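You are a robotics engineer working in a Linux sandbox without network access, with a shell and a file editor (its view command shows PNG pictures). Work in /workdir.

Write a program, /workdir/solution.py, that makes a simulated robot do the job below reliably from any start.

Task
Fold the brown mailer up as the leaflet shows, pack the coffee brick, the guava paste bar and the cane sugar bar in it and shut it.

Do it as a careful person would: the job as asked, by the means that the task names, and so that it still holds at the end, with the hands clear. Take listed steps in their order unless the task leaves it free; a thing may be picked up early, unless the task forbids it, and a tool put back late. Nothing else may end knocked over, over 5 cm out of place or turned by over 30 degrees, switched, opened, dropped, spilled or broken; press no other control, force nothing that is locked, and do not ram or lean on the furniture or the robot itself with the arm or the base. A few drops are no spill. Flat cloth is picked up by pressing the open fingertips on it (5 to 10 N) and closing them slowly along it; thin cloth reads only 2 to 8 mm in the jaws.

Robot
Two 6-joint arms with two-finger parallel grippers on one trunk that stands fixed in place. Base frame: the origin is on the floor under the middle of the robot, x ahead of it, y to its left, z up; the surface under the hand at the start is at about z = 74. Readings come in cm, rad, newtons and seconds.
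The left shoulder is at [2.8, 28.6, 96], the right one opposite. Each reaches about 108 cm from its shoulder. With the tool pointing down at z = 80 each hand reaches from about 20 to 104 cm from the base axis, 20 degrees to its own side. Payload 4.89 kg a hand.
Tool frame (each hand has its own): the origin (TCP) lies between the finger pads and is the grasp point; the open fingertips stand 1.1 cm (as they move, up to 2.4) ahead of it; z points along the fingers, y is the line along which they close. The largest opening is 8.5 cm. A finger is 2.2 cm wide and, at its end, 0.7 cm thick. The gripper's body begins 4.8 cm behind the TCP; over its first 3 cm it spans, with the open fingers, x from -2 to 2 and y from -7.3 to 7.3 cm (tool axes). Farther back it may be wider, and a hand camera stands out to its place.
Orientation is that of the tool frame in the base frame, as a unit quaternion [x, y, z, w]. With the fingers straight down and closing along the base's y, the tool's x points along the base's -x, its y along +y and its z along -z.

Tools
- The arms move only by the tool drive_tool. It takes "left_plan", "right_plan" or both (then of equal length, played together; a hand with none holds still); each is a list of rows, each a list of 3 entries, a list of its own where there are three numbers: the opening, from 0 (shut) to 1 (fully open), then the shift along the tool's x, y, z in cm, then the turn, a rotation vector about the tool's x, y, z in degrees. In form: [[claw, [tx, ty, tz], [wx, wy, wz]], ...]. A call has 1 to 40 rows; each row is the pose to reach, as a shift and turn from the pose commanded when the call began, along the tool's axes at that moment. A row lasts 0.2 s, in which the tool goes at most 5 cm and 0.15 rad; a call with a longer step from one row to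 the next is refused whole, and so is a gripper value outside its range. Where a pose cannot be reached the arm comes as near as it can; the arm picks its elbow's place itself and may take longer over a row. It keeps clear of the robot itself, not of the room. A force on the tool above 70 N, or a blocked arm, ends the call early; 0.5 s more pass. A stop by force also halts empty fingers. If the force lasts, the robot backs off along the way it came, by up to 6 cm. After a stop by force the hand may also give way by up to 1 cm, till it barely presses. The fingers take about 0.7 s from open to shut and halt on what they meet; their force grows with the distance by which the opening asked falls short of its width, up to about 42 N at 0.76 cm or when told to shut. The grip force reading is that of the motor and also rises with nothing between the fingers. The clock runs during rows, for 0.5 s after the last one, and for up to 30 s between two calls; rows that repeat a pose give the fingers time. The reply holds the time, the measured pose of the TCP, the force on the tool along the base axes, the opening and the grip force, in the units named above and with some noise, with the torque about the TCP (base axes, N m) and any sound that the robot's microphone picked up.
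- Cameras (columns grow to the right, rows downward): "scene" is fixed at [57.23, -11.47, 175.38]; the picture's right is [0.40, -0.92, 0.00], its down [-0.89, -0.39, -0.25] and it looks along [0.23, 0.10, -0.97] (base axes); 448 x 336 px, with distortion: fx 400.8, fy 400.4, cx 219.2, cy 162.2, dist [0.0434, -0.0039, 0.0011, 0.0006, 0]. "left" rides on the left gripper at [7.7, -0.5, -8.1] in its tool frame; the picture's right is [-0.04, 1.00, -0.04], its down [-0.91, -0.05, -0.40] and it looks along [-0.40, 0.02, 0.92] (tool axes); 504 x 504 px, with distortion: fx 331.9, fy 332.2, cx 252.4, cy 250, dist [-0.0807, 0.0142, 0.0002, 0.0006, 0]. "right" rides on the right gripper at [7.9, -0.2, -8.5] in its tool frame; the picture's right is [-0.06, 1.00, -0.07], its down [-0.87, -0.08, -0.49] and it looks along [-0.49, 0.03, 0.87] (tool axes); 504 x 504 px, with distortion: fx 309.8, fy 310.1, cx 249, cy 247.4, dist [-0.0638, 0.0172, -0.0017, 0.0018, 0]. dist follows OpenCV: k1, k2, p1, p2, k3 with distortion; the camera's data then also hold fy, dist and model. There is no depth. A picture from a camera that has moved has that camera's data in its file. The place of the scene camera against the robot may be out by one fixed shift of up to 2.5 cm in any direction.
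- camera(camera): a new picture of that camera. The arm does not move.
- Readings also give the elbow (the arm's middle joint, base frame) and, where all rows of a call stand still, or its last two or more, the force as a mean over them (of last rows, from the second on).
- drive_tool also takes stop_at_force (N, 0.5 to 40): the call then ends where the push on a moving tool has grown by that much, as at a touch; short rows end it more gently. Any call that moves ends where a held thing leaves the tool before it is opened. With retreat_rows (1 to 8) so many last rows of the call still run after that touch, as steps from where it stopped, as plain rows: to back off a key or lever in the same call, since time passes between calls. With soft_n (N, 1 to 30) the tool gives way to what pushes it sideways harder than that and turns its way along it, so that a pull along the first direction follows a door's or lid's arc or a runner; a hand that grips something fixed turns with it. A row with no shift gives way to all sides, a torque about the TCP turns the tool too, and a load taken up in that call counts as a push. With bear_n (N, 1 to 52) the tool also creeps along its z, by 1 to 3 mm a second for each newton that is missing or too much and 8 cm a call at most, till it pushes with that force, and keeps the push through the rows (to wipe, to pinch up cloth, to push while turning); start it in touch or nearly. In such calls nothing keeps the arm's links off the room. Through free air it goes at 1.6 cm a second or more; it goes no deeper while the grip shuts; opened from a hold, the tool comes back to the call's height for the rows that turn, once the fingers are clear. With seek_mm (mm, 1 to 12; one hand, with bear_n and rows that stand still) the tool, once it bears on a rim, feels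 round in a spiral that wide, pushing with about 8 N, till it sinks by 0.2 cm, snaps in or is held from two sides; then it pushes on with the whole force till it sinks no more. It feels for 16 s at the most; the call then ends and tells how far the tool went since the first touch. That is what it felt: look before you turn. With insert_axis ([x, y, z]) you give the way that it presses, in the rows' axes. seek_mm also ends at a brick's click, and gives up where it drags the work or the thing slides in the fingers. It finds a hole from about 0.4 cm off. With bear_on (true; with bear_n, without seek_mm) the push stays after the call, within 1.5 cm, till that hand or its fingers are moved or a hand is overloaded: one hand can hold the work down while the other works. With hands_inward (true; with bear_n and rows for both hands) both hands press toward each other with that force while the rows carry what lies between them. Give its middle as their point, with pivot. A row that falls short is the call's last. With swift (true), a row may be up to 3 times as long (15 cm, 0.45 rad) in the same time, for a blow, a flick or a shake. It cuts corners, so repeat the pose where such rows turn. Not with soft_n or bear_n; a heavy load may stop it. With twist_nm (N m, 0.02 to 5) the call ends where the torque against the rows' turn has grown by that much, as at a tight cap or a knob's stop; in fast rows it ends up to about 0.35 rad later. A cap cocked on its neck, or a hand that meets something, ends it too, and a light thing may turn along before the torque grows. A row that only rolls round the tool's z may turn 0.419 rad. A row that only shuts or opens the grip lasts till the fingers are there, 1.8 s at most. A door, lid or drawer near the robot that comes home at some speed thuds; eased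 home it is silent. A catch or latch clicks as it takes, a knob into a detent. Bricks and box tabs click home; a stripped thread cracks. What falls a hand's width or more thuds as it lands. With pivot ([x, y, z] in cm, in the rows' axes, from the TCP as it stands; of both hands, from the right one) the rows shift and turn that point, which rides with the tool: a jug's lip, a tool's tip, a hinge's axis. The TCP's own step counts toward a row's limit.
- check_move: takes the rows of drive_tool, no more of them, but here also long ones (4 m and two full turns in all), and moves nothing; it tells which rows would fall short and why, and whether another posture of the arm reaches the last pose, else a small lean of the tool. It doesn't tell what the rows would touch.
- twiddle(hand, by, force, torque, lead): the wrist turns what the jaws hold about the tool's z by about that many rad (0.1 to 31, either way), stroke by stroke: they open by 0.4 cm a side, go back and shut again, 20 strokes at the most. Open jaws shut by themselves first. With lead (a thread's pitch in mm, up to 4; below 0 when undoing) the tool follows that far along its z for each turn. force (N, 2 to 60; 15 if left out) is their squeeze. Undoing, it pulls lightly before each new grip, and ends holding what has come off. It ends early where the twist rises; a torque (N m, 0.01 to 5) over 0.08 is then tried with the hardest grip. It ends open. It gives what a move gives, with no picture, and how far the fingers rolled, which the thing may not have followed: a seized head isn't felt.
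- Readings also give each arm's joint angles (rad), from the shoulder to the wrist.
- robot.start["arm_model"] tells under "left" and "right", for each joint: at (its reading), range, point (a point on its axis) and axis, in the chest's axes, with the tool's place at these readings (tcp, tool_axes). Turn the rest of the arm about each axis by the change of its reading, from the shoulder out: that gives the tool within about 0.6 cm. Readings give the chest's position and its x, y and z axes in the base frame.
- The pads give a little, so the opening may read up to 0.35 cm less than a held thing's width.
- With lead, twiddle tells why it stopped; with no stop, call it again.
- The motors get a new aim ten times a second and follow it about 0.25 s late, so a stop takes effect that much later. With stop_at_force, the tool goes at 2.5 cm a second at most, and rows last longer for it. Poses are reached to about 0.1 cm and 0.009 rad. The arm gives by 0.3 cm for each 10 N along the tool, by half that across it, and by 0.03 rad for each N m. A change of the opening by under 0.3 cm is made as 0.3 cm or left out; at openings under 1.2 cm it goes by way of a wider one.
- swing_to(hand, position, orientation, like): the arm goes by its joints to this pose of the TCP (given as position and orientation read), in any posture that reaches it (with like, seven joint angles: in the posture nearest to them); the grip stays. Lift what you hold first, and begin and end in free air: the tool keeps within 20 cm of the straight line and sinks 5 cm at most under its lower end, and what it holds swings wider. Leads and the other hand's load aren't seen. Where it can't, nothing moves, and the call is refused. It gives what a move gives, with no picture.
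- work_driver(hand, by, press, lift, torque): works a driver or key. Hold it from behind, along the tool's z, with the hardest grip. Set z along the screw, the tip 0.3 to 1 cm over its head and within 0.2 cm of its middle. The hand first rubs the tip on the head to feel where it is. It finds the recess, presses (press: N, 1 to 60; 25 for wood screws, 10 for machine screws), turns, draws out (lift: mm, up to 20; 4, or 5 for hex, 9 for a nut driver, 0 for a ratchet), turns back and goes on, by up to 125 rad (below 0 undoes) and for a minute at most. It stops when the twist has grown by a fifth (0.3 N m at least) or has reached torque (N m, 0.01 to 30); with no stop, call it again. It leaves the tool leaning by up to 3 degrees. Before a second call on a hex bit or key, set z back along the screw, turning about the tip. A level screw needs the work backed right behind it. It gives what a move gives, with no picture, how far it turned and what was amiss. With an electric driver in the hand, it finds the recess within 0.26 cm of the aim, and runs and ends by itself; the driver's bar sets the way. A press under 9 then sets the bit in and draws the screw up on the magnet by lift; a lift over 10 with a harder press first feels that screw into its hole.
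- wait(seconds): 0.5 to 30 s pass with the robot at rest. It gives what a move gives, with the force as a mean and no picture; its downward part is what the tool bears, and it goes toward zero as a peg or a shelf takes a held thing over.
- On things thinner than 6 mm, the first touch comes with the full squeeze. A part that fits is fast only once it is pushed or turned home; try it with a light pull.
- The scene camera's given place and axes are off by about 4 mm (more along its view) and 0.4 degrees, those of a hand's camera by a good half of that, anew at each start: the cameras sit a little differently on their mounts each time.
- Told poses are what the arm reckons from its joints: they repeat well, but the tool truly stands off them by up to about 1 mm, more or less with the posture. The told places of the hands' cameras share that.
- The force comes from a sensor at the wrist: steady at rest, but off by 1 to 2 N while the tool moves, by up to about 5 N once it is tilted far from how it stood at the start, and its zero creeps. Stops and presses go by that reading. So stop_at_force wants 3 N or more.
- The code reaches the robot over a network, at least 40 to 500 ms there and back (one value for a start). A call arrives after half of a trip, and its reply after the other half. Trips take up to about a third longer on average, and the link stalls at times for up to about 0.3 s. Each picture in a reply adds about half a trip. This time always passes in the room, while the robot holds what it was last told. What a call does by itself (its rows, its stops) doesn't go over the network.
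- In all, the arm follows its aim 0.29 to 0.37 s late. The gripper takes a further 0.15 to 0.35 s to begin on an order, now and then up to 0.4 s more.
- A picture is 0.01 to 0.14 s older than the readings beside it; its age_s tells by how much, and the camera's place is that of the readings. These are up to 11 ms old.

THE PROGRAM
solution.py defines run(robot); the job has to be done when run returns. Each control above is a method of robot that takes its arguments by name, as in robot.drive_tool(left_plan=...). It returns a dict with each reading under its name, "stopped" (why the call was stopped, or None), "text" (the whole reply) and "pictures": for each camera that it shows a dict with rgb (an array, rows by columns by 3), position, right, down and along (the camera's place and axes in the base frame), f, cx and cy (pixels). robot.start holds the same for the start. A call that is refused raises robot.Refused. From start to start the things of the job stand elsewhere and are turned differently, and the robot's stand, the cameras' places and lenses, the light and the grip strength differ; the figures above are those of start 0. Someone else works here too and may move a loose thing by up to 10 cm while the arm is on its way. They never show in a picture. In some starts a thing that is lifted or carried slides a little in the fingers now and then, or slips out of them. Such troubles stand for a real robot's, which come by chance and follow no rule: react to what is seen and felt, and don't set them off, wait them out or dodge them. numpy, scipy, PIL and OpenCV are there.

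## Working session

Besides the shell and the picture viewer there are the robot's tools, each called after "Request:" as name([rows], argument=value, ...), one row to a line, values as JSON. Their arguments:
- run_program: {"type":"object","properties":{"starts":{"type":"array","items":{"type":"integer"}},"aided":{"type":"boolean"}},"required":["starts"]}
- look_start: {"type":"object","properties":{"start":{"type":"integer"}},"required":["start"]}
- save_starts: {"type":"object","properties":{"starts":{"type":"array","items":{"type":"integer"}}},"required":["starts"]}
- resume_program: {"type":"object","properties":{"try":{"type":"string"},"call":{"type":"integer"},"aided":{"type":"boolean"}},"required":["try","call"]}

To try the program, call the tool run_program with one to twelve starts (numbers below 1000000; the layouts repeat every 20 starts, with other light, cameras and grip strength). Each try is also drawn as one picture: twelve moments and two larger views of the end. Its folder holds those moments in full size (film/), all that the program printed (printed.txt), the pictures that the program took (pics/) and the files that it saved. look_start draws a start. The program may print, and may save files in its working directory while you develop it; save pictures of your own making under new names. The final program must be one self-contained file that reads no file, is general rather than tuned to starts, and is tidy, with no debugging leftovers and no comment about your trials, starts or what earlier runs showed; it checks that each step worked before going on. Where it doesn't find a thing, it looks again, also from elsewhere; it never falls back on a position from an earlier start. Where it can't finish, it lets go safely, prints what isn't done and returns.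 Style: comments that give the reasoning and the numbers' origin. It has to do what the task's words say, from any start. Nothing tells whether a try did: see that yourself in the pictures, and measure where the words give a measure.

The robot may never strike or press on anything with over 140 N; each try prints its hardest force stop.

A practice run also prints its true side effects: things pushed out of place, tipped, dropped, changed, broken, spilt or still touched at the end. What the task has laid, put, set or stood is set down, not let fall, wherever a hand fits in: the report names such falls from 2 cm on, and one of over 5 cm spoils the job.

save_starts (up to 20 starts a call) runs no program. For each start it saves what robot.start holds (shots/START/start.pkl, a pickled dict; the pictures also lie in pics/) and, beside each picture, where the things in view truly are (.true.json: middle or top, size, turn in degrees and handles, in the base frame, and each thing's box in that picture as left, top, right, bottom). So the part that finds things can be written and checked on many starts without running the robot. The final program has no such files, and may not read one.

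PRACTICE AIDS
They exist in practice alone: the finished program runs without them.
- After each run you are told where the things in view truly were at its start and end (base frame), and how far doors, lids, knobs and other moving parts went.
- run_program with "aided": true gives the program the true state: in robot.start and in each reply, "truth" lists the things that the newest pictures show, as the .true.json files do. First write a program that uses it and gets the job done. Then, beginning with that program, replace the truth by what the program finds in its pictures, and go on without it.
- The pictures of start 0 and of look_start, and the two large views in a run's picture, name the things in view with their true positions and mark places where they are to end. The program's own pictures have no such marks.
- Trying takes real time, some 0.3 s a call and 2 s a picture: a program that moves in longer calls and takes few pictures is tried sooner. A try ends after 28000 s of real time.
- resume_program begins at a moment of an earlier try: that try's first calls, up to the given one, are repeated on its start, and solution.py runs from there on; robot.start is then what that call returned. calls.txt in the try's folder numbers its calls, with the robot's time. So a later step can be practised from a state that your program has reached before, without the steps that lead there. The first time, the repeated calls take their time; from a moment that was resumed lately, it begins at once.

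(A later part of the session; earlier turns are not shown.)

```bash
cd /workdir && cat src/c_eyes.py
```

```text
# ---------------------------------------------------------------------------- the eyes

# Pictures are compared in log colour, so that exposure and colour cast drop out of
# differences: brightness, red against green, and yellow against blue. The hues count
# more, since upright card is as dark as the table and differs from it only in hue.
OPPONENTS = np.array([[1 / 3, 1 / 3, 1 / 3], [1.4, -1.4, 0], [0.5, 0.5, -1]], np.float32)
FAINT = 0.02    # a step in log colour per pixel that stands just above the wood's grain
CHANCE = 0.3    # a model edge that fits worse than this speaks against the model
# How far the told place (cm) and axes (degrees) of each camera may be out.
MOUNT_ERROR = {'scene': (1.5, 1.5, 1.5, 0.4, 0.4, 0.4), 'left': (0.2, 0.2, 0.25, 0.25, 0.25, 0.25),
               'right': (0.2, 0.2, 0.25, 0.25, 0.25, 0.25)}


def pieces(first, last):
    """A straight edge cut into pieces of up to 2 cm, each given by its two ends."""
    ends = np.linspace(first, last, int(np.linalg.norm(np.subtract(last, first)) / 2) + 2)
    return list(zip(ends, ends[1:]))


class Panel:
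    """What a camera can see of one panel, in the flat blank's coordinates."""

    def __init__(self, name):
        _, point, axis, outline = PANELS[name]
        hinges = [(point, axis)] + [panel[1:3] for panel in PANELS.values() if panel[0] == name]
        cuts, planes = [], [(0, 0, 1, -CARD), (0, 0, -1, 0)]
        for first, last in zip(outline, outline[1:] + outline[:1]):
            out = vec(last[1] - first[1], first[0] - last[0])
            planes.append(vec(*out, 0, -out @ first) / np.linalg.norm(out))
            on = [np.allclose((vec(first, last) - at) @ way[::-1], 0) for at, way in hinges]
            if on[0]:   # outside and inside of the fold; a square inner corner stands off
                self.crease = np.array([piece for z in (0, CARD * 1.25)
                                        for piece in pieces((*first, z), (*last, z))])
            elif not any(on):
                cuts += [piece for z in (0, CARD) for piece in pieces((*first, z), (*last, z))]
        self.cuts, self.planes = np.reshape(cuts, (-1, 2, 3)), np.array(planes)
        self.sides = np.sign(self.cuts[:, 0, 2:] - CARD / 2)


SEEN = {name: Panel(name) for name in PANELS}


class Shape:
    """Edge pieces, the outward normal of the face each belongs to, and the convex solids."""

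    def __init__(self, state, edges, normals, solids):
        turn, origin = rz(state['yaw']), vec(state['x'], state['y'], state['z'])
        self.edges, self.normals = edges @ turn.T + origin, normals @ turn.T
        self.middles = self.edges.mean(axis=1)
        self.firsts = np.cumsum([0] + [len(planes) for planes in solids[:-1]])
        self.planes = moved_planes(np.vstack(solids), turn, origin)

    def weights(self, eye):
        """How well each piece shows from the eye.

        A piece is hidden if the ray to it enters a solid before it leaves it again.
        The edge of a face that is turned away shows only when seen nearly edge-on.
        """
        rays = eye - self.middles
        rays /= np.linalg.norm(rays, axis=1, keepdims=True)
        heights = self.middles @ self.planes[:, :3].T + self.planes[:, 3] + 0.04
        slopes = rays @ self.planes[:, :3].T + 1e-9
        crossings = -heights / slopes
        enters = np.maximum.reduceat(np.where(slopes < 0, crossings, 0), self.firsts, axis=1)
        leaves = np.minimum.reduceat(np.where(slopes > 0, crossings, 30), self.firsts, axis=1)
        facing = np.minimum((rays * self.normals).sum(axis=1), 0)
        return (enters > leaves).all(axis=1) * (1 - facing ** 2) ** 2 * self.normals.any(axis=1)


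def moved_planes(planes, turn, shift):
    normals = planes[:, :3] @ turn.T
    return np.column_stack([normals, planes[:, 3] - normals @ shift])


def mailer_shape(state):
    placed, edges, normals, solids = frames(state), [], [], []
    for name, (parent, point, axis, _) in PANELS.items():
        panel, (turn, shift) = SEEN[name], placed[name]
        edges.append(panel.cuts @ turn.T + shift)
        normals.append(panel.sides * turn[:, 2])
        solids.append(moved_planes(panel.planes, turn, shift))
        if parent:  # a crease shows only once it is bent; no normal means no edge
            half, pivot = turn @ rot(vec(*axis, 0) * -state[name] / 2), vec(*point, CARD / 2)
            edges.append((panel.crease - pivot) @ half.T + turn @ pivot + shift)
            normals.append(np.full((len(panel.crease), 3), 1e-3 * (abs(state[name]) > 25)))
    return Shape(state, np.vstack(edges), np.vstack(normals), solids)


def box_edges():
    """The edges of a unit box that stands on its origin, the long ones in more pieces."""
    corners = [vec(x, y, z) for x in (-0.5, 0.5) for y in (-0.5, 0.5) for z in (0, 1)]
    stretch = vec(13, 9, 3)
    return np.array([piece for first in corners for last in corners if sorted(last - first) == [0, 0, 1]
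                     for piece in pieces(first * stretch, last * stretch)]) / stretch


BOX_EDGES = box_edges()


def gift_shape(state):
    size, slope = Gift(state).size, ry(state['slope'])
    planes = np.column_stack([np.vstack([np.eye(3), -np.eye(3)]),
                              -np.tile(size, 2) * (0.5, 0.5, 1, 0.5, 0.5, 0)])
    return Shape(state, BOX_EDGES * size @ slope.T, np.full((len(BOX_EDGES), 3), 1e-3),
                 [moved_planes(planes, slope, np.zeros(3))])


def robot_balls(reading, models, camera):
    """Balls (centre, radius) that cover both arms and grippers."""
    balls = []
    for name in SHOULDER:
        model, joints = models[name], []
        turn, shift = np.array(reading['chest axes']).T, vec(*reading['chest position'])
        for axis, point, angle in zip(model['axis'], model['point'],
                                      np.subtract(reading[name + '_joint angles'], model['at'])):
            joints.append(turn @ point + shift)
            turn = turn @ rot(np.degrees(angle) * vec(*axis))
            shift = joints[-1] - turn @ point
        tcp = vec(*reading[name + '_position'])
        axes = Rotation.from_quat(reading[name + '_orientation']).as_matrix()
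        gap = min(reading[name + '_finger_gap'], OPEN)
        y, z = gap / 2, ahead(gap)
        parts = [((0, 0, -10), (0, 0, -24), 4.3)] + [((8, 0, -9.5), (6, 0, -11), 2.8)] * (name != camera)
        for side in (1, -1):
            parts += [((0, side * (y + 0.4), z - 0.6), (0, side * (y + 1.1), z - 3.5), 1.3),
                      ((0, side * (y + 1.3), z - 5), (0, side * 1.3, -7.7), 2.1),
                      ((0, side * (y + 2), z - 5.3), (0, side * 5.5, -7.5), 1.5)]
        limbs = [(tcp + axes @ first, tcp + axes @ last, radius) for first, last, radius in parts]
        limbs += [(first, last, 6.5) for first, last in zip(joints[1:6], joints[2:6] + [limbs[0][1]])]
        for first, last, radius in limbs:
            count = int(1.5 * np.linalg.norm(last - first) / radius) + 2
            balls += [(centre, radius) for centre in np.linspace(first, last, count)]
    return balls


class View:
    """One picture, freed of distortion, with the robot's own parts masked."""

    def __init__(self, name, picture, balls, mounts):
        self.name = name
        self.lens = np.array([[picture['f'], 0, picture['cx']],
                              [0, picture.get('fy', picture['f']), picture['cy']], [0, 0, 1]])
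        self.place = vec(*picture['position'])
        self.axes = vec(picture['right'], picture['down'], picture['along'])
        self.size = picture['rgb'].shape[1::-1]
        maps = cv2.initUndistortRectifyMap(self.lens, vec(*picture.get('dist', [0] * 5)), None,
                                           self.lens, self.size, cv2.CV_32FC1)
        rgb = cv2.remap(np.float32(picture['rgb']), *maps, cv2.INTER_LINEAR,
                        borderMode=cv2.BORDER_REPLICATE)
        self.colour = np.log(cv2.GaussianBlur(rgb, (0, 0), 0.6) + 12) @ OPPONENTS.T
        self.robot_depth = np.full(self.colour.shape[:2], 1e3, np.float32)
        centres, radii = map(np.array, zip(*balls))
        pixels, depths = self.project(centres, mounts)
        for ball in np.argsort(-depths):
            if depths[ball] > radii[ball]:
                cv2.circle(self.robot_depth, pixels[ball].astype(int).tolist(),
                           int(picture['f'] * radii[ball] / depths[ball]), depths[ball], -1)

    def toned(self, gift):
        """This view in the gift's colour alone, with the lettering (0.8 cm high) closed over."""
        colour, toned = np.float32(GIFTS[gift.name][1]), copy.copy(self)
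        size = int(0.8 * self.lens[0, 0] / np.linalg.norm(gift.foot - self.place)) | 1
        toned.colour = cv2.morphologyEx(self.colour @ colour / np.linalg.norm(colour), cv2.MORPH_CLOSE,
                                        cv2.getStructuringElement(cv2.MORPH_ELLIPSE, (size, size)))
        return toned

    def camera(self, state):
        """The camera's place and projection matrix, with its mount's error taken out."""
        error = vec(*(state[self.name, part] for part in range(6)))
        return self.place + error[:3] @ self.axes, self.lens @ rot(error[3:]) @ self.axes

    def project(self, points, state):
        place, matrix = self.camera(state)
        image = (points - place) @ matrix.T
        return image[..., :2] / np.maximum(image[..., 2:], 0.1), image[..., 2]

    def shows(self, points, state):
        """True for points that are in the picture and not behind the robot."""
        pixels, depths = self.project(points, state)
        inside = np.clip(pixels, 4, np.subtract(self.size, 5))
        columns, rows = np.moveaxis(inside.astype(int), -1, 0)
        return (inside == pixels).all(axis=-1) & (depths > 4) & (depths < self.robot_depth[rows, columns])

    def visible(self, shape, state):
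        """The pieces that show: their numbers and weights, their ends in pixels, pixels per cm."""
        ends, depths = self.project(shape.edges, state)
        lengths = np.linalg.norm(ends[:, 1] - ends[:, 0], axis=1)
        weights = (shape.weights(self.place) * self.shows(shape.edges, state).all(axis=1)
                   * np.minimum(lengths / 10, 1))
        chosen = np.flatnonzero(weights > 0.15)
        return chosen, weights[chosen], ends[chosen], self.lens[0, 0] / depths[chosen].mean(axis=1)

    def match(self, shape, state, slack):
        """Look for the shape's edges within about slack cm of where they should be.

        Gives the pieces' numbers and weights, their normals in the picture, how well each
        was found (0 to 1), how far off it was, and the slack, the last two in pixels.
        """
        chosen, weights, ends, scales = self.visible(shape, state)
        if not len(chosen):
            return None
        along = ends[:, 1] - ends[:, 0]
        normals = along[:, ::-1] * (1, -1) / np.linalg.norm(along, axis=1, keepdims=True)
        slacks = np.clip(slack * scales, 0.7, 6)
        reach = int(2.5 * slacks.max()) + 3
        offsets = np.arange(-reach, reach + 1)
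        grid = (ends[:, None, None, 0] + np.linspace(0.08, 0.92, 8)[:, None, None] * along[:, None, None]
                + offsets[:, None] * normals[:, None, None])
        strips = cv2.remap(self.colour, np.float32(grid).reshape(len(chosen), -1, 2), None,
                           cv2.INTER_LINEAR, borderMode=cv2.BORDER_REPLICATE)
        strips = strips.reshape(*grid.shape[:3], -1)
        steps = (strips[:, :, 2:] - strips[:, :, :-2]) / 2
        # A true edge makes the same step all along the piece; grain and print do not.
        strength = np.linalg.norm(steps.mean(axis=1), axis=-1)
        scatter = steps.var(axis=1).sum(axis=-1)[:, 1:-1]
        before, peak, after = strength[:, :-2], strength[:, 1:-1], strength[:, 2:]
        places = offsets[2:-2] + np.clip((after - before) / (4 * peak - 2 * before - 2 * after + 1e-9), -1, 1)
        fits = ((peak > before) * (peak >= after) * peak / (peak + FAINT)
                * peak ** 2 / (peak ** 2 + scatter / 2 + FAINT ** 2 / 4)
                * np.exp(-(places / slacks[:, None]) ** 2 / 2))
        best = np.arange(len(chosen)), fits.argmax(axis=1)
        return chosen, weights, normals, fits[best], places[best], slacks

    def lines(self, slack):
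        """For twelve directions, maps of where an edge runs that way within slack pixels."""
        right, down = (cv2.Sobel(self.colour, -1, *order, scale=1 / 8) for order in ((1, 0), (0, 1)))
        xx, xy, yy = (cv2.GaussianBlur(cv2.transform(product, np.ones((1, 3))), (0, 0), 1.2)
                      for product in (right * right, right * down, down * down))
        ridge = np.sqrt((xx + yy) / (cv2.dilate(xx + yy, np.ones((5, 5))) + 1e-9))
        disc = cv2.getStructuringElement(cv2.MORPH_ELLIPSE, (2 * int(slack) + 1,) * 2)
        maps = []
        for angle in range(0, 180, 15):
            cos, sin = float(cosd(angle)), float(sind(angle))
            along = xx * cos ** 2 + xy * (2 * cos * sin) + yy * sin ** 2
            across = xx + yy - along
            maps.append(cv2.dilate(ridge * across / (across + 6 * along + FAINT ** 2), disc))
        return np.array(maps) - CHANCE


def score(views, build, state, slack):
    """Evidence for a state, and the share of its visible edges that the pictures bear out."""
    shape, found, shown = build(state), 0, 0
    for match in filter(None, (view.match(shape, state, slack) for view in views)):
        found, shown = found + match[1] @ match[3], shown + match[1].sum()
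    return found - CHANCE * shown, found / (shown + 3)


def fit(views, build, state, spreads, slacks):
    """Adjust the entries of state named in spreads till the edges lie on the pictures'.

    This is Gauss-Newton with a shrinking slack. Each entry is tied to its first value
    by its spread, which settles what the pictures leave open.
    """
    state, keys = dict(state), list(spreads)
    spread, moved = vec(*spreads.values()), np.zeros(len(keys))
    for slack in slacks:
        shape = build(state)
        nudges = [{**state, key: state[key] + 0.01 * spreads[key]} for key in keys]
        middles = [(shape if isinstance(key, tuple) else build(nudge)).middles
                   for key, nudge in zip(keys, nudges)]
        matrix, pull = np.eye(len(keys)), -moved
        for view in views:
            match = view.match(shape, state, slack)
            if match:
                chosen, weights, normals, fits, offsets, scatter = match
                here = view.project(shape.middles[chosen], state)[0]
                slopes = 100 * np.array([((view.project(points[chosen], nudge)[0] - here) * normals).sum(axis=1)
                                         for points, nudge in zip(middles, nudges)])
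                trusted = slopes * weights * fits / scatter ** 2
                matrix, pull = matrix + trusted @ slopes.T, pull + trusted @ offsets
        step = np.linalg.solve(matrix, pull)
        moved = moved + step
        state.update({key: state[key] + change for key, change in zip(keys, step * spread)})
    return state


def scan(views, build, state, reach, turn, step, count):
    """The best few places of a shape on a grid within reach cm and turn degrees."""
    xs, ys = np.meshgrid(sweep(-reach, reach, step), sweep(-reach, reach, step))
    shifts = np.column_stack([xs.ravel(), ys.ravel(), np.zeros(xs.size)])
    yaws = state['yaw'] + sweep(-turn, turn, 4 * step)
    origin = vec(state['x'], state['y'], state['z'])
    maps = [view.lines(0.7 * step * view.lens[0, 0] / np.linalg.norm(view.place - origin))
            for view in views]
    totals = np.zeros((len(yaws), len(shifts)), np.float32)
    for total, yaw in zip(totals, yaws):
        shape = build({**state, 'yaw': yaw})
        for view, lines in zip(views, maps):
            place, matrix = view.camera(state)
            chosen = (shape.weights(place) > 0.5) & (view.project(shape.middles, state)[1] > 4)
            right, down = np.diff(view.project(shape.edges[chosen], state)[0], axis=1)[:, 0].T
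            ways = np.round(np.degrees(np.arctan2(down, right)) / 15).astype(int) % 12
            image = (np.float32(matrix @ (shape.middles[chosen] - place).T)[:, :, None]
                     + np.float32(matrix @ shifts.T)[:, None])
            columns, rows = np.int32(image[:2] / np.maximum(image[2], 1) + 0.5)
            inside = (columns >= 0) & (columns < view.size[0]) & (rows >= 0) & (rows < view.size[1])
            pixel = inside * (rows * view.size[0] + columns)
            inside &= image[2] < view.robot_depth.ravel()[pixel]
            total += (inside * lines.reshape(12, -1)[ways[:, None], pixel]).sum(axis=0)
    found = []
    for _ in range(count):
        row, column = np.unravel_index(totals.argmax(), totals.shape)
        x, y, _ = origin + shifts[column]
        found.append({**state, 'x': x, 'y': y, 'yaw': yaws[row]})
        near = np.linalg.norm(shifts - shifts[column], axis=1) < 2.5 * step
        totals[max(row - 3, 0):row + 4, near] = -np.inf
    return found


def patches(view, state, reach, card):
    """Oblongs within reach cm that have the gift's size and, unlike all four sides, its colour.

    Gives the best few, each as its likeness (0 to 1) and the gift's state.
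    """
    gift, step = Gift(state), max(0.2, reach / 110)
    colour, (length, width) = vec(*GIFTS[gift.name][1]), gift.size[:2] / step
    strength, band = np.linalg.norm(colour), int(1.2 / step) | 1
    line = np.arange(-reach - 6, reach + 6, step)
    grid = np.stack([*np.meshgrid(line, line), np.zeros((len(line),) * 2)], axis=-1)
    found = []
    for yaw in gift.yaw + np.arange(-90, 90, 10):
        feet = grid @ rz(yaw).T + gift.foot
        tops = feet + gift.size[2] * UP
        shown = np.float32(view.shows(tops, state))[..., None]
        colours = cv2.remap(view.colour, np.float32(view.project(tops, state)[0]), None, cv2.INTER_LINEAR)
        layers = np.dstack([colours * shown, shown])

        def mean(columns, rows):
            """The mean colour in a window round each place, and whether enough of it shows."""
            sums = cv2.blur(layers, (int(columns) | 1, int(rows) | 1), borderType=cv2.BORDER_CONSTANT)
            return sums[..., :3] / (sums[..., 3:] + 1e-6), np.clip(2 * sums[..., 3], 0, 1)

        inside, likeness = mean(0.95 * length, 0.95 * width)
        # Glare pales a hue by some 30 percent; a deeper one is just as good.
        hues = inside[..., 1:] - card
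        hues /= np.clip(hues @ colour[1:] / (colour[1:] @ colour[1:]), 1, 1.5)[..., None]
        likeness *= np.exp(-((hues - colour[1:]) ** 2).sum(axis=-1) / (0.06 + 0.22 * strength) ** 2 / 2)
        for axis, extent, (beside, seen) in ((1, length, mean(band, width)), (0, width, mean(length, band))):
            for side in (1, -1):
                offset = side * round((extent + band) / 2 + 0.2 / step)
                contrast = np.maximum((inside - np.roll(beside, offset, axis)) @ colour / strength, 0) ** 2
                # A side that is hidden still counts a little.
                likeness *= np.sqrt(0.1 + 0.9 * np.roll(seen, offset, axis) * contrast / (contrast + 0.03))
        for _ in range(2):
            best = np.unravel_index(likeness.argmax(), likeness.shape)
            found.append((likeness[best], {**state, 'x': feet[best][0], 'y': feet[best][1], 'yaw': yaw}))
            cv2.circle(likeness, (int(best[1]), int(best[0])), int(length), 0, -1)
    return sorted(found, key=lambda patch: -patch[0])[:6]


def best_fit(views, starts, spreads, slacks):
    """The state of the mailer that fits best, of those reached from several starts."""
    return max((fit(views, mailer_shape, start, spreads, slacks) for start in starts),
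               key=lambda state: score(views, mailer_shape, state, slacks[-1])[0])


class Eyes:
    """Finds the gifts, and keeps the mailer's place and folds up to date."""

    def __init__(self, robot, arms, mailer):
        self.robot, self.arms, self.mailer = robot, arms, mailer
        self.models = robot.start['arm_model']
        self.mounts = {(name, part): 0.0 for name in MOUNT_ERROR for part in range(6)}
        self.card = {}

    def view(self, name):
        picture = self.robot.camera(camera=name)['pictures'][name]
        return View(name, picture, robot_balls(self.arms.reading, self.models, name), self.mounts)

    def state(self):
        x, y, z = self.mailer.origin
        return {'x': x, 'y': y, 'z': z, 'yaw': self.mailer.yaw, **self.mailer.folds, **self.mounts}

    def adopt(self, views, state, slack, least, folds=()):
        """Take over a state if the views bear out at least that share of its edges."""
        if score(views, mailer_shape, state, slack)[1] < least:
            return False
        self.mailer.origin = vec(state['x'], state['y'], state['z'])
        self.mailer.yaw = wrap(state['yaw'])
        self.mailer.folds.update({name: state[name] for name in folds})
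        return True

    def find_mailer(self, views):
        """Search the table for the mailer, turned any way. True if it was found."""
        starts = scan(views, mailer_shape, self.state(), 36, 180, 1.0, 5)
        # Before the calibration the distance to the table, and so the scale, is unsure.
        spreads = {'x': 2, 'y': 2, 'yaw': 4, **{(view.name, 2): 2 for view in views if not self.card}}
        return self.adopt(views, best_fit(views, starts, spreads, (1, 0.7, 0.5, 0.3, 0.25)), 0.25, 0.42)

    def calibrate(self, scene, views):
        """Fit the flat blank's place and the errors of all camera mounts to several views."""
        state = self.state()
        place = {'x': 2, 'y': 2, 'z': 1, 'yaw': 2}
        mounts = {(name, part): MOUNT_ERROR[name][part] for name, part in self.mounts}
        starts = [start for rise in (-1, 0, 1)
                  for start in scan(views, mailer_shape, {**state, 'z': state['z'] + rise}, 4, 2, 0.4, 1)]
        best = best_fit(views, starts, place, (0.6, 0.5, 0.4, 0.3))
        # What the hands and the scene camera disagree by is that camera's fixed shift.
        shift = scene.axes @ vec(*(best[key] - state[key] for key in 'xyz'))
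        best.update({('scene', part): shift[part] for part in range(2)})
        best = fit([scene] + views, mailer_shape, best, {**place, **mounts},
                   (0.8, 0.5, 0.3, 0.3, 0.2, 0.2, 0.12, 0.12, 0.07, 0.07, 0.05, 0.05))
        if not self.adopt([scene] + views, best, 0.1, 0.55):
            raise Hindered('the cameras disagree about where the blank lies')
        self.mounts = {key: best[key] for key in self.mounts}
        points = self.mailer.to_base([(x, y, CARD) for x in range(-7, 8) for y in range(-9, 21)])
        for view in [scene] + views:
            columns, rows = view.project(points[view.shows(points, best)], best)[0].astype(int).T
            self.card[view.name] = np.median(view.colour[rows, columns, 1:], axis=0)

    def look(self, expected=()):
        """Update the mailer's place, and measure the folds that have an expected angle."""
        views, expected = [self.view(name) for name in MOUNT_ERROR], dict(expected)
        state = {**self.state(), **expected}
        place = {'x': 0.5, 'y': 0.5, 'yaw': 2, 'back': 3, 'front': 3}
        state = best_fit(views, [state] + scan(views, mailer_shape, state, 2.1, 6, 0.3, 2),
                         place, (0.25, 0.18, 0.11))
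        for name in (name for name in PANELS if name in expected):
            # Long panels want fine steps. An angle far from the expected one must be clear.
            angles = expected[name] + np.arange(-120, 120, 1.5 if name in ('back', 'lid') else 4)
            angles = angles[(angles > (-60 if 'ear' in name else -3)) & (angles < 125)]
            state = max(({**state, name: angle} for angle in angles), key=lambda state: (
                score(views, mailer_shape, state, 0.15)[0]
                - min(abs(state[name] - expected[name]) / 15, 1.5)))
        spreads = {**place, 'lid': 1, 'tuck': 1, **dict.fromkeys(expected, 4)}
        state = fit(views, mailer_shape, state, spreads, (0.2, 0.14, 0.1, 0.07, 0.07))
        if not self.adopt(views, state, 0.1, CHANCE, expected):
            raise Hindered('the mailer is no longer where it was')

    def find_gift(self, views, name, centre, reach):
        """The gift as it lies on the table within reach cm of the centre, or None."""
        guess = {'gift': name, 'x': centre[0], 'y': centre[1], 'z': self.mailer.origin[2],
                 'yaw': 0, 'slope': 0, 'scale': 1, **self.mounts}
        spreads = {'x': 1, 'y': 1, 'yaw': 10, 'scale': 0.04}
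        best, found = 0.16, None    # knots, shadows and the leaflet's pictures stay below this
        for view in views:
            toned = [view.toned(Gift(guess))]
            for likeness, start in patches(view, guess, reach, self.card[view.name]):
                state = fit(toned, gift_shape, start, spreads, (0.5, 0.5, 0.4, 0.3, 0.2, 0.12, 0.08))
                quality = likeness * score(toned, gift_shape, state, 0.12)[1]
                if quality > best:
                    best, found = quality, Gift(state)
        return found

    def held_gift(self, hand, guess):
        """How a gift sits in the fingers, where it may have slid along or down, or tipped."""
        views = [self.view(hand.name).toned(guess)]
        spreads = {'x': 0.5, 'y': 0.5, 'z': 0.3, 'yaw': 1, 'slope': 8}
        ends = []
        for slide, slope in itertools.product((0, -0.7, 0.7, -1.5, 1.5), (0, -12, 12)):
            x, y, _ = guess.foot + slide * guess.axes[:, 0]
            state = fit(views, gift_shape, {**guess.state, 'x': x, 'y': y, 'slope': slope}, spreads,
                        (0.3, 0.3, 0.3, 0.2, 0.2, 0.12, 0.08, 0.05))
            ends.append((score(views, gift_shape, state, 0.08)[1], Gift(state)))
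        share, gift = max(ends, key=lambda end: end[0])
        return gift if share > CHANCE else guess
```

```bash
cd /workdir && sed -n 1,470p src/d_job.py
```

```text
# ----------------------------------------------------------------------------- the job

CARRY = 4.5     # a lift by this much takes the sagging blank over the gifts
ALOFT = 26      # fingertips this high pass over the upright lid
TRIES = 5       # for each step


class Job:
    def __init__(self, robot):
        # Until the mailer is found, its frame lies in the middle of the arms' reach, at
        # the table's stated height.
        self.mailer = Mailer((68, 0, 74), -90)
        self.arms = Arms(robot, self.mailer)
        self.eyes = Eyes(robot, self.arms, self.mailer)
        self.folds = self.mailer.folds
        self.gifts, self.widths = {}, {}

    # ------------------------------------------------------------ places to wait and look

    def nearer(self, point):
        return min(self.arms.hands, key=lambda hand: np.linalg.norm(point - SHOULDER[hand.name]))

    def lead(self):
        """The hand that reaches the lid more easily, and the other one."""
        hand = min(self.arms.hands, key=lambda hand: hand.stretch(
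            *hand.to_base(vec(8, TUCK_Y, 5), tool(55))))
        return hand, hand.other

    def perch(self, hand):
        """Waypoint beside the box, clear of all flaps, from which the camera sees it.

        On the side of a skew mailer that points away it is swung toward the robot.
        """
        away = hand.frame()[0]
        swing = rz(-np.sign(away[1]) * np.degrees(np.arcsin(max(away[0], 0))))
        return swing @ vec(22, 2, 15), swing @ tool(42, 0 if away[1] > 0 else 179), 0

    def rest(self):
        """Let go of the mailer and wait on the perches."""
        for hand in self.arms.hands:
            self.release(hand)
        self.arms.go({hand: [self.perch(hand)] for hand in self.arms.hands}, 22)

    def stand_clear(self, x=38, y=42):
        """Hold the hands high at x and y or -y; by default, out of the scene camera's way."""
        paths = {}
        for hand in self.arms.hands:
            self.release(hand)
            tip = hand.aim()[0]
            place = vec(x, y * np.sign(SHOULDER[hand.name][1]), self.mailer.origin[2] + ALOFT)
            paths[hand] = [((*tip[:2], max(tip[2], ALOFT)),),
                           (*hand.from_base(place, rz(-90) @ DOWN), OPEN)]
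        self.arms.go(paths, 22)

    def lookouts(self):
        """Views of the whole table: from the scene camera, then twice from the hands."""
        self.stand_clear()
        yield [self.eyes.view('scene')]
        for x, y in ((52, 26), (72, 36)):
            self.stand_clear(x, y)
            yield [self.eyes.view(hand.name) for hand in self.arms.hands]

    def back_out(self):
        """After trouble: draw the working hand back along its fingers, then let go.

        It goes no farther out than the blank, since the table stands in a corner.
        """
        for hand in sorted(self.arms.hands, key=lambda hand: bool(hand.leave)):
            with contextlib.suppress(Hindered):
                tip, turn = hand.aim()
                if not hand.leave and tip[2] < ALOFT - 1:
                    if hand.width() > hand.gap + CARD / 2:
                        hand.set_gap(min(hand.width() + 2.5, OPEN))
                    x, y, z = tip - 8 * turn[:, 2]
                    hand.go([((min(x, max(tip[0], FLAP_END)), y, z),)], 8)
                self.release(hand)
        with contextlib.suppress(Hindered):
            self.stand_clear()

    # ------------------------------------------------------------------ finding the blank

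    def find_mailer(self):
        if not any(map(self.eyes.find_mailer, self.lookouts())):
            raise Hindered('the mailer was not found')

    def note_gifts(self, views):
        """Note where the gifts lie, so that the mailer is not moved onto them."""
        for name in GIFTS:
            gift = self.eyes.find_gift(views, name, self.mailer.origin, 45)
            if gift:
                self.gifts[name] = gift

    def room(self, mailer, back):
        return min((mailer.room(gift.outline(), back) for gift in self.gifts.values()), default=np.inf)

    def survey(self):
        """Find the blank. Each hand then looks twice, half a turn apart, which tells
        the error of its camera's mount from the place of the blank."""
        self.find_mailer()
        hands, scene, views = self.arms.hands, self.eyes.view('scene'), []
        home = 0 if self.mailer.faces_robot() else 180
        for stations in ([((22, 3, 24), tool(0, home)), ((14, 3, 20), tool(10, 90))],
                         [((20, 3, 21), tool(5, home)), ((18, 3, 21), tool(20, -90))]):
            self.arms.go(dict.fromkeys(hands, stations), 22, dwell=1)
            views += [self.eyes.view(hand.name) for hand in hands]
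        self.eyes.calibrate(scene, views)
        self.note_gifts([scene, *views[2:]])
        self.rest()

    def take_stock(self):
        """After trouble the mailer may stand elsewhere, and its walls may have moved."""
        if self.eyes.card:
            self.find_mailer()
            self.rest()
            self.eyes.look({name: self.folds[name] for name in ('front', 'back', 'lid')})

    # ------------------------------------------------------------------------ the holders

    def release(self, hand):
        leave, hand.leave = hand.leave, None
        if leave:
            leave(hand)

    def press(self, hand, height, force, slant=0):
        """Hold the mailer down with fingertips that should come to rest at that height."""
        hand.leave = self.leave_press
        hand.bear(force, slant)
        if abs(hand.tip()[2] - height) > 0.4:   # the cameras give the table's height to 0.25 cm
            raise Hindered('the holding fingers did not come down on the card')

    def hold_base(self, hand):
        """Pin the middle of the base, with the hand clear of the rising walls.

        The press is slanted, since the arm by itself also pushes away from the robot.
        """
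        y, z, turn, slant = ((0, 0.65, rz(-4) @ tool(40, 22), 16) if self.mailer.faces_robot()
                             else (-2, 1.05, rz(-10) @ tool(50, -90), -12))
        self.release(hand)
        hand.go([((13, y - 1, 14), turn, 0), ((3.5, y, 4),)], 20)
        hand.go([((1.5, y, 1.4),)], 8)
        self.press(hand, z, 38, slant)
        self.eyes.look()
        if np.hypot(*hand.tip()[:2] - (1.5, y)) > 2:
            raise Hindered('the blank moved before it was held')

    def hold_flap(self, hand):
        """Pin a side flap with both fingers, out of the way of the lid and its wings.

        They stand at its very edges, to keep it from turning. But a finger is 1.4 cm
        thick just above its tip, so it moves in where a gift lies against that edge.
        """
        def inset(side):
            edge = hand.to_base(vec(18, 5.3 * side, 0), DOWN)[0]
            return 0.8 * any(gift.distance(edge) < 2.4 for gift in self.gifts.values())

        y, gap = (inset(-1) - inset(1)) / 2, 7.65 - inset(-1) - inset(1)
        self.release(hand)
        hand.go([((20, y, 10), tool(20, 90), gap), ((17.6, y, 4),)], 20)
        hand.go([((17.6, y, 1),)], 5)
        self.press(hand, 0.6, 25)   # open fingers curl in from about 22 N each

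    def tipping(self, holder, pivot, swing):
        """Waypoints that roll the held mailer about a point on the table."""
        (tip, turn), pivot = holder.aim(), vec(*pivot, 0)
        free = vec(*tip[:2], holder.tip()[2])
        return [(tip, turn)] + [(pivot + rot(swing * part) @ (free - pivot), rot(swing * part) @ turn)
                                for part in np.linspace(0, 1, 8)]

    def leave_press(self, hand):
        hand.lift_off()
        tip, turn = hand.aim()
        hand.go([(tip - 12 * turn[:, 2],), self.perch(hand)], 20)

    def hold_front(self, hand, deep):
        """Grip the upright front wall and press the box lightly on the table.

        The deep grip is the firmer one; the shallow one clears a packed box.
        """
        if hand.leave:
            return
        self.release(hand.other)
        self.eyes.look()
        x, z, lean, gap = (3.5, 3.0, 15, 4.2) if deep else (2.8, 4.4, 8, 2.2)
        top = spot(self.folds, 'front', x, FRONT_END)[1]
        hand.go([((14, -11, 12), tool(lean, 90), gap), ((x + 1, -8, 9),),
                 ((x + lean / 15, top, 8),)], 20)
        hand.go([((x, -WALL_Y, z),)], 8)
        hand.leave = self.leave_front
        self.pinch_card(hand, 'front wall')
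        hand.shift(-0.4 * UP)   # about 9 N, through the give of the arm
        self.folds['front'] = 90

    def leave_front(self, hand):
        x = hand.aim()[0][0]
        hand.set_gap(2.2)
        hand.go([((x + 0.5, -WALL_Y, 8.5),), ((x + 1, -9, 9.5),), ((16, -11, 13),),
                 self.perch(hand)], 20)

    def hanging(self, twist, height):
        """Waypoint that holds the mailer up by its lid, tilted back against the base's sag."""
        return spot({'back': 90}, 'tuck', 0, 24.5) + height * UP, tool(0, twist, -height)

    def grip_lid(self, hand, twist):
        top = spot(self.folds, 'tuck', 0, 24.5)
        hand.go([(top + vec(17, 0, 7), tool(0, twist), OPEN), (top + 6 * UP,)], 22)
        hand.go([(top,), self.hanging(twist, 0)], 10)
        hand.leave = self.leave_lid
        self.pinch_card(hand, 'lid')

    def leave_lid(self, hand):
        hand.set_gap(OPEN)
        hand.shift(7 * UP)
        hand.go([((21, 0, 26), DOWN)], 22)

    def pinch_card(self, hand, what):
        hand.set_gap(0)
        if not CARD / 2 < hand.width() < CARD * 2.5:
            raise Hindered(f'the fingers did not get hold of the {what}')

    # ---------------------------------------------------------------- front and back walls

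    def crease_front(self):
        """Lift the front wall off the table by its edge and break its crease."""
        if self.folds['front'] > 35:
            return
        holder, worker = self.lead()
        self.hold_base(holder)
        worker.go([((16, -11, 14), DOWN, 7.2), ((6, -16, 9),), ((0, FRONT_END - 1.6, 5),)], 20)
        preload = self.scoop_edge(worker)
        angles = (*sweep(12, 27, 3), *sweep(30, 90, 5), *sweep(80, 50, 10))
        worker.go([self.on_edge(angle, preload) for angle in angles], 8)
        worker.go([((0, -13, 4.5),), ((3, -13, 10),), ((16, -11, 14),)])
        self.rest()
        self.eyes.look({'front': 46})
        if self.folds['front'] < 35:
            raise Hindered('the front wall did not come up')

    @staticmethod
    def on_edge(angle, preload=(0, 0, 0)):
        """Waypoint with the open fingertips against the edge of the front wall at that angle."""
        roll = min(3.2 * angle, 35)
        depth = np.interp(angle, (10, 65, 100), (0, 0.6, 1.4))
        point = spot({'front': angle}, 'front', 0, FRONT_END + depth, 0.1) + preload
        turn = tool(pitch=roll + max(angle - 60, 0) * 0.4)
        # The card's edge first meets the tips' rounded corner 14 degrees under its middle.
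        return point + turn @ vec(0.7, 0, 0.4) + rx(roll - 14) @ vec(0, -0.4, 0), turn

    def scoop_edge(self, hand):
        """Get the front wall's edge up on the fingertips. Gives how far the aim lies in the card.

        No finger gets under flat card. The tips stand on the table, push on the edge and
        rock back on their heels, which carries it up by friction. They rock slowly: a
        quick turn of the wrist takes them off their path by more than the 0.3 cm that
        the push is made of. If the push is gone afterward, the edge has slipped off.
        """
        for _ in range(TRIES):
            hand.go([((0, FRONT_END - 1.6, height), DOWN) for height in (2.5, 0.3)], 8)
            if self.folds['front'] > 12:    # an edge that is off the table simply rides up
                return vec(0, 0.4, -0.1)
            zero = hand.force()
            self.nestle(hand)
            preload = hand.aim()[0] - self.on_edge(0)[0]
            hand.go([self.on_edge(angle, preload) for angle in sweep(0.3, 11, 0.6)], 8)
            if (zero - hand.force())[1] > 3.5:
                return preload
            hand.shift(vec(0, -1.5, 0))
        raise Hindered('the front edge kept slipping off the fingers')

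    def nestle(self, hand):
        """Feel into the corner: 3 N down on the table and 19 N against the card's edge."""
        zero = hand.force()
        for _ in range(16):
            force, tip = hand.force() - zero, hand.aim()[0]
            down = force[2]
            push = -force[1] - 0.4 * max(down, 0)   # less the friction on the table
            room = tip[2] + 0.3                     # the table may end before the card does
            if (room < 0.01 or down > 1) and down < 7 and abs(push - 19) < 3:
                return
            sink = min(np.clip((3 - down) * 0.03 + 0.1 * (down < 0.7), -0.15, 0.2), room)
            on = np.clip((19 - push) * 0.014 + 0.2 * (push < 1.5), -0.1, 0.4)
            hand.shift(vec(0, on if room < 0.01 or down > 0.7 else 0, -sink))
        raise Hindered('the fingers found no purchase on the front edge')

    def fork(self, angle, aside=(0, 0, 0), shut=0.0):
        """Waypoint with the tuck flap's side edge lying on the lower of the open fingers.

        With the lid past upright the fingers can shut and stand up behind it.
        """
        lean, twist = (52, 0) if self.mailer.faces_robot() else (50, 179)
        turn, gap = tool(lean + (20 - lean) * shut), OPEN * (1 - shut)
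        edge = spot({'back': angle}, 'tuck', 7.75, 23.4, -CARD / 2)
        tip = edge + turn @ vec(-1.1, gap / 2, 2.3) + shut * vec(-1.5, 1.65, 0) + aside
        return tip, turn @ rz(-twist), gap

    def draw_near(self, holder):
        """Slide a far blank, by its held front wall, till the other hand reaches the lid.

        The base lies 12 cm or more from the table's edge, so it may come 6.5 cm nearer.
        """
        worker = holder.other
        tip, axes = worker.to_base(*self.fork(13)[:2])

        def cost(way):
            room = self.room(Mailer(self.mailer.origin + way, self.mailer.yaw), TUCK_Y)
            return 3 * max(0, worker.stretch(tip + way, axes) + 1) + np.linalg.norm(way) - min(room, 0)

        way = min((vec(x, y, 0) for x in sweep(0, -6.5, 0.5) for y in range(-6, 7)), key=cost)
        if worker.stretch(tip, axes) > -0.5:
            holder.shift(way @ holder.frame(), 5)
            self.mailer.origin += way

    def reach_under_lid(self, worker):
        """Get a finger under the flat lid by tipping the blank by its sprung front wall.

        Gripped beyond its middle, the blank rests on the holder's side by its own weight.
        It rolls about the line from that side flap's corner toward that wing's corner.
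        """
        holder = worker.other
        grip, turn = spot(self.folds, 'front', -4.5, -8.0), tool(8, 90, 90 - self.folds['front'])
        holder.go([((14, -12, 14), turn, 3.6), ((0, -14, 11),), (grip - 6 * turn[:, 2],)], 20)
        holder.go([(grip,)], 8)
        holder.leave = self.leave_sprung_front
        self.pinch_card(holder, 'front wall')
        self.draw_near(holder)
        tipping = self.tipping(holder, (FLAP_END, 4.55), rz(26) @ vec(0, 17, 0))
        self.arms.go({holder: tipping, worker: [self.fork(13, (12, -3, 11.5))]}, 20)
        # The finger goes in 0.9 cm too deep, since the loose blank will creep down it.
        worker.go([self.fork(13, aside) for aside in ((8, 0, 2.6), (4, 0, 0.3), (-0.7, 0, -0.55))], 10)
        holder.go(tipping[::-1], 5)
        self.release(holder)
        self.folds['back'] = 8

    def leave_sprung_front(self, hand):
        hand.set_gap(3.6)
        tip, turn = hand.aim()
        hand.go([(tip - 6 * turn[:, 2],), ((0, -14, 11),), ((14, -12, 14),), self.perch(hand)], 20)

    def reach_under_overhang(self, worker):
        """Get a finger under a flat lid that points at the robot, beyond the table's edge.

        Where the finger meets the table instead, the blank is pushed out that much farther.
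        """
        for _ in range(3):
            self.hold_base(worker.other)
            way = [self.fork(-5, aside) for aside in ((8, 0, 16), (0, 6, 7), (0, 6, 0), (0, 0, 0))]
            worker.go(way[:2], 20)
            if not worker.go(way[2:], stop_at_force=7):
                return
            missing = worker.tip()[1] - way[3][0][1]
            worker.go([(worker.aim()[0] + vec(0, 6 - missing, 0.3),), *way[1::-1]], 10)
            self.rest()
            self.slide_blank(missing + 1)
        raise Hindered('there was no room for a finger under the lid')

    def slide_blank(self, distance):
        """Push the flat blank toward its lid, with a fingertip behind each side flap."""
        hands = self.arms.hands
        self.arms.go(dict.fromkeys(hands, [((20, -6.5, 10), tool(10, 90), 0),
                                           ((19, -6.5, 2.5),)]), 20)
        for hand in hands:
            hand.go([((19, -6.5, -0.5),)], 2, stop_at_force=3)
        self.arms.go({hand: [(hand.aim()[0] + vec(0, distance + 1, 0),)] for hand in hands}, 5)
        self.arms.go({hand: [(hand.aim()[0] + vec(0, -0.5, 1),), (hand.aim()[0] + 10 * UP,)]
                      for hand in hands}, 10)
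        self.rest()
        self.mailer.origin = self.mailer.to_base(vec(0, distance, 0))
        self.eyes.look()

    def overbend(self, hand, wall, peak, goal):
        """Press a wall on to the peak angle, where the fingertips are at the goal.

        From 138 degrees its ears meet the side flaps and have to be bent back, which
        takes some 30 N. Slanted by 20 degrees, that push slips neither on the wall nor
        the blank on the table. The ears give way slowly, so the hand eases off again.
        """
        inward, zero = (-1 if wall == 'back' else 1), hand.force()
        normal, held = frames({wall: peak})[wall][0][:, 2], 0
        for _ in range(20):
            short, (_, across, down) = (goal - hand.tip()) @ normal, hand.force() - zero
            held += short < 0.08
            if held > 2:
                return
            sink = np.clip(1.3 * short, -0.3, 0.5 if down < 36 else 0)
            steer = np.clip((tand(20) * down + inward * across) * 0.025, -0.3, 0.3)
            hand.shift(vec(0, inward * (0.5 * sink + steer), -sink), 4, dwell=4 * (down > 15))

    def crease_back(self, worker):
        """Raise the flat lid with the base pinned, as the fresh crease breaks only so.

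        The lid is left resting on the finger, for the holder to get out of its way.
        """
        if self.mailer.faces_robot():
            self.crease_front()
            self.reach_under_lid(worker)
            self.hold_base(worker.other)
        else:
            self.reach_under_overhang(worker)
        first = 13 if self.mailer.faces_robot() else 0
        worker.go([self.fork(angle) for angle in (*sweep(first, 85, 5), *sweep(78, 42, 7))])
        self.release(worker.other)
        self.eyes.look({'back': 40})
        if self.folds['back'] < 30:
            raise Hindered('the lid did not come up')

    def raise_back(self, peak=159):
        worker, holder = self.lead()
        if self.folds['back'] < 12:
            self.crease_back(worker)
            self.hold_flap(holder)
            first = 45
        else:
            self.hold_flap(holder)
            first = max(self.folds['back'] - 10, 9)
            worker.go([self.fork(first, aside) for aside in ((12, 0, 8), (6, 0, 1), (0, 0, 0))])

        def on_wall(angle):
            return contact({'back': angle}, 'back', 0, 10.7, turn)

        # The long lever raises the wall; then the finger slides down onto the wall
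        # itself, since the lid's crease would break before the ears gave way.
        turn = tool(0, 90, -15)
        slide = [contact({'back': 125, 'lid': 3}, 'lid', 4, 21, turn),
                 contact({'back': 128, 'lid': 3}, 'lid', 0, 12, turn), on_wall(134)]
        worker.go([self.fork(angle) for angle in sweep(first, 95, 5)])
        self.eyes.look({'back': 92})
        if self.folds['back'] < 80:
            raise Hindered('the lid slipped off the finger')
        worker.go([self.fork(angle, shut=(angle - 95) / 30) for angle in sweep(98, 125, 3)])
        self.folds.update({'back': 95, 'back ear+': -38, 'back ear-': -38})
        worker.go(slide, 10)
        self.overbend(worker, 'back', peak, on_wall(peak)[0])
        worker.go([on_wall(150), on_wall(142), *slide[::-1],
                   *(self.fork(angle, shut=1) for angle in sweep(125, 80, 7)),
                   self.fork(80, (14, 0, 0), 1), self.perch(worker)])
        self.eyes.look({'back': 95})
        if self.folds['back'] < 78:
            raise Hindered('the back wall does not stand')

    def raise_front(self, peak=158):
        holder, worker = self.lead()

        def at(angle):
            pitch = np.interp(angle, (70, 130), (45, 8))
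            return contact({'front': angle}, 'front', 0, -10.4, tool(pitch=pitch), 7.2,
                           off=1.2 * tand(max(0, 90 - pitch - angle)))

        self.rest()
        self.eyes.look({'front': self.folds['front']})
        self.crease_front()
        self.hold_flap(holder)
        worker.go([((16, -11, 14), DOWN, 7.2), ((3, -16, 9), tool(pitch=35)),
                   ((0, -15, 3.2), tool(pitch=45))], 22)
        worker.go([at(angle) for angle in sweep(30, 134, 8)], 12)
        self.overbend(worker, 'front', peak, at(peak)[0])
        worker.go([*map(at, sweep(150, 70, 10)), ((3, -13, 9),), ((16, -11, 14),),
                   self.perch(worker)], 20)
        self.rest()
        self.folds.update({'front ear+': -35, 'front ear-': -35})
        self.eyes.look({'front': 92, 'back': self.folds['back']})
        if self.folds['front'] < 74:
            raise Hindered('the front wall does not stand')

    def strain(self, mailer):
        """How far the wings' sweep, the farthest move to come, would be out of reach."""
        return max(hand.stretch(mailer.to_base(vec(15 * side, 7, 12)), rz(mailer.yaw) @ tool(62 * side))
                   for hand, side in ((self.arms.right, 1), (self.arms.left, -1)))

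    def good_place(self):
        """The nearest place, front toward the robot, that is in reach and clear of the gifts.
```

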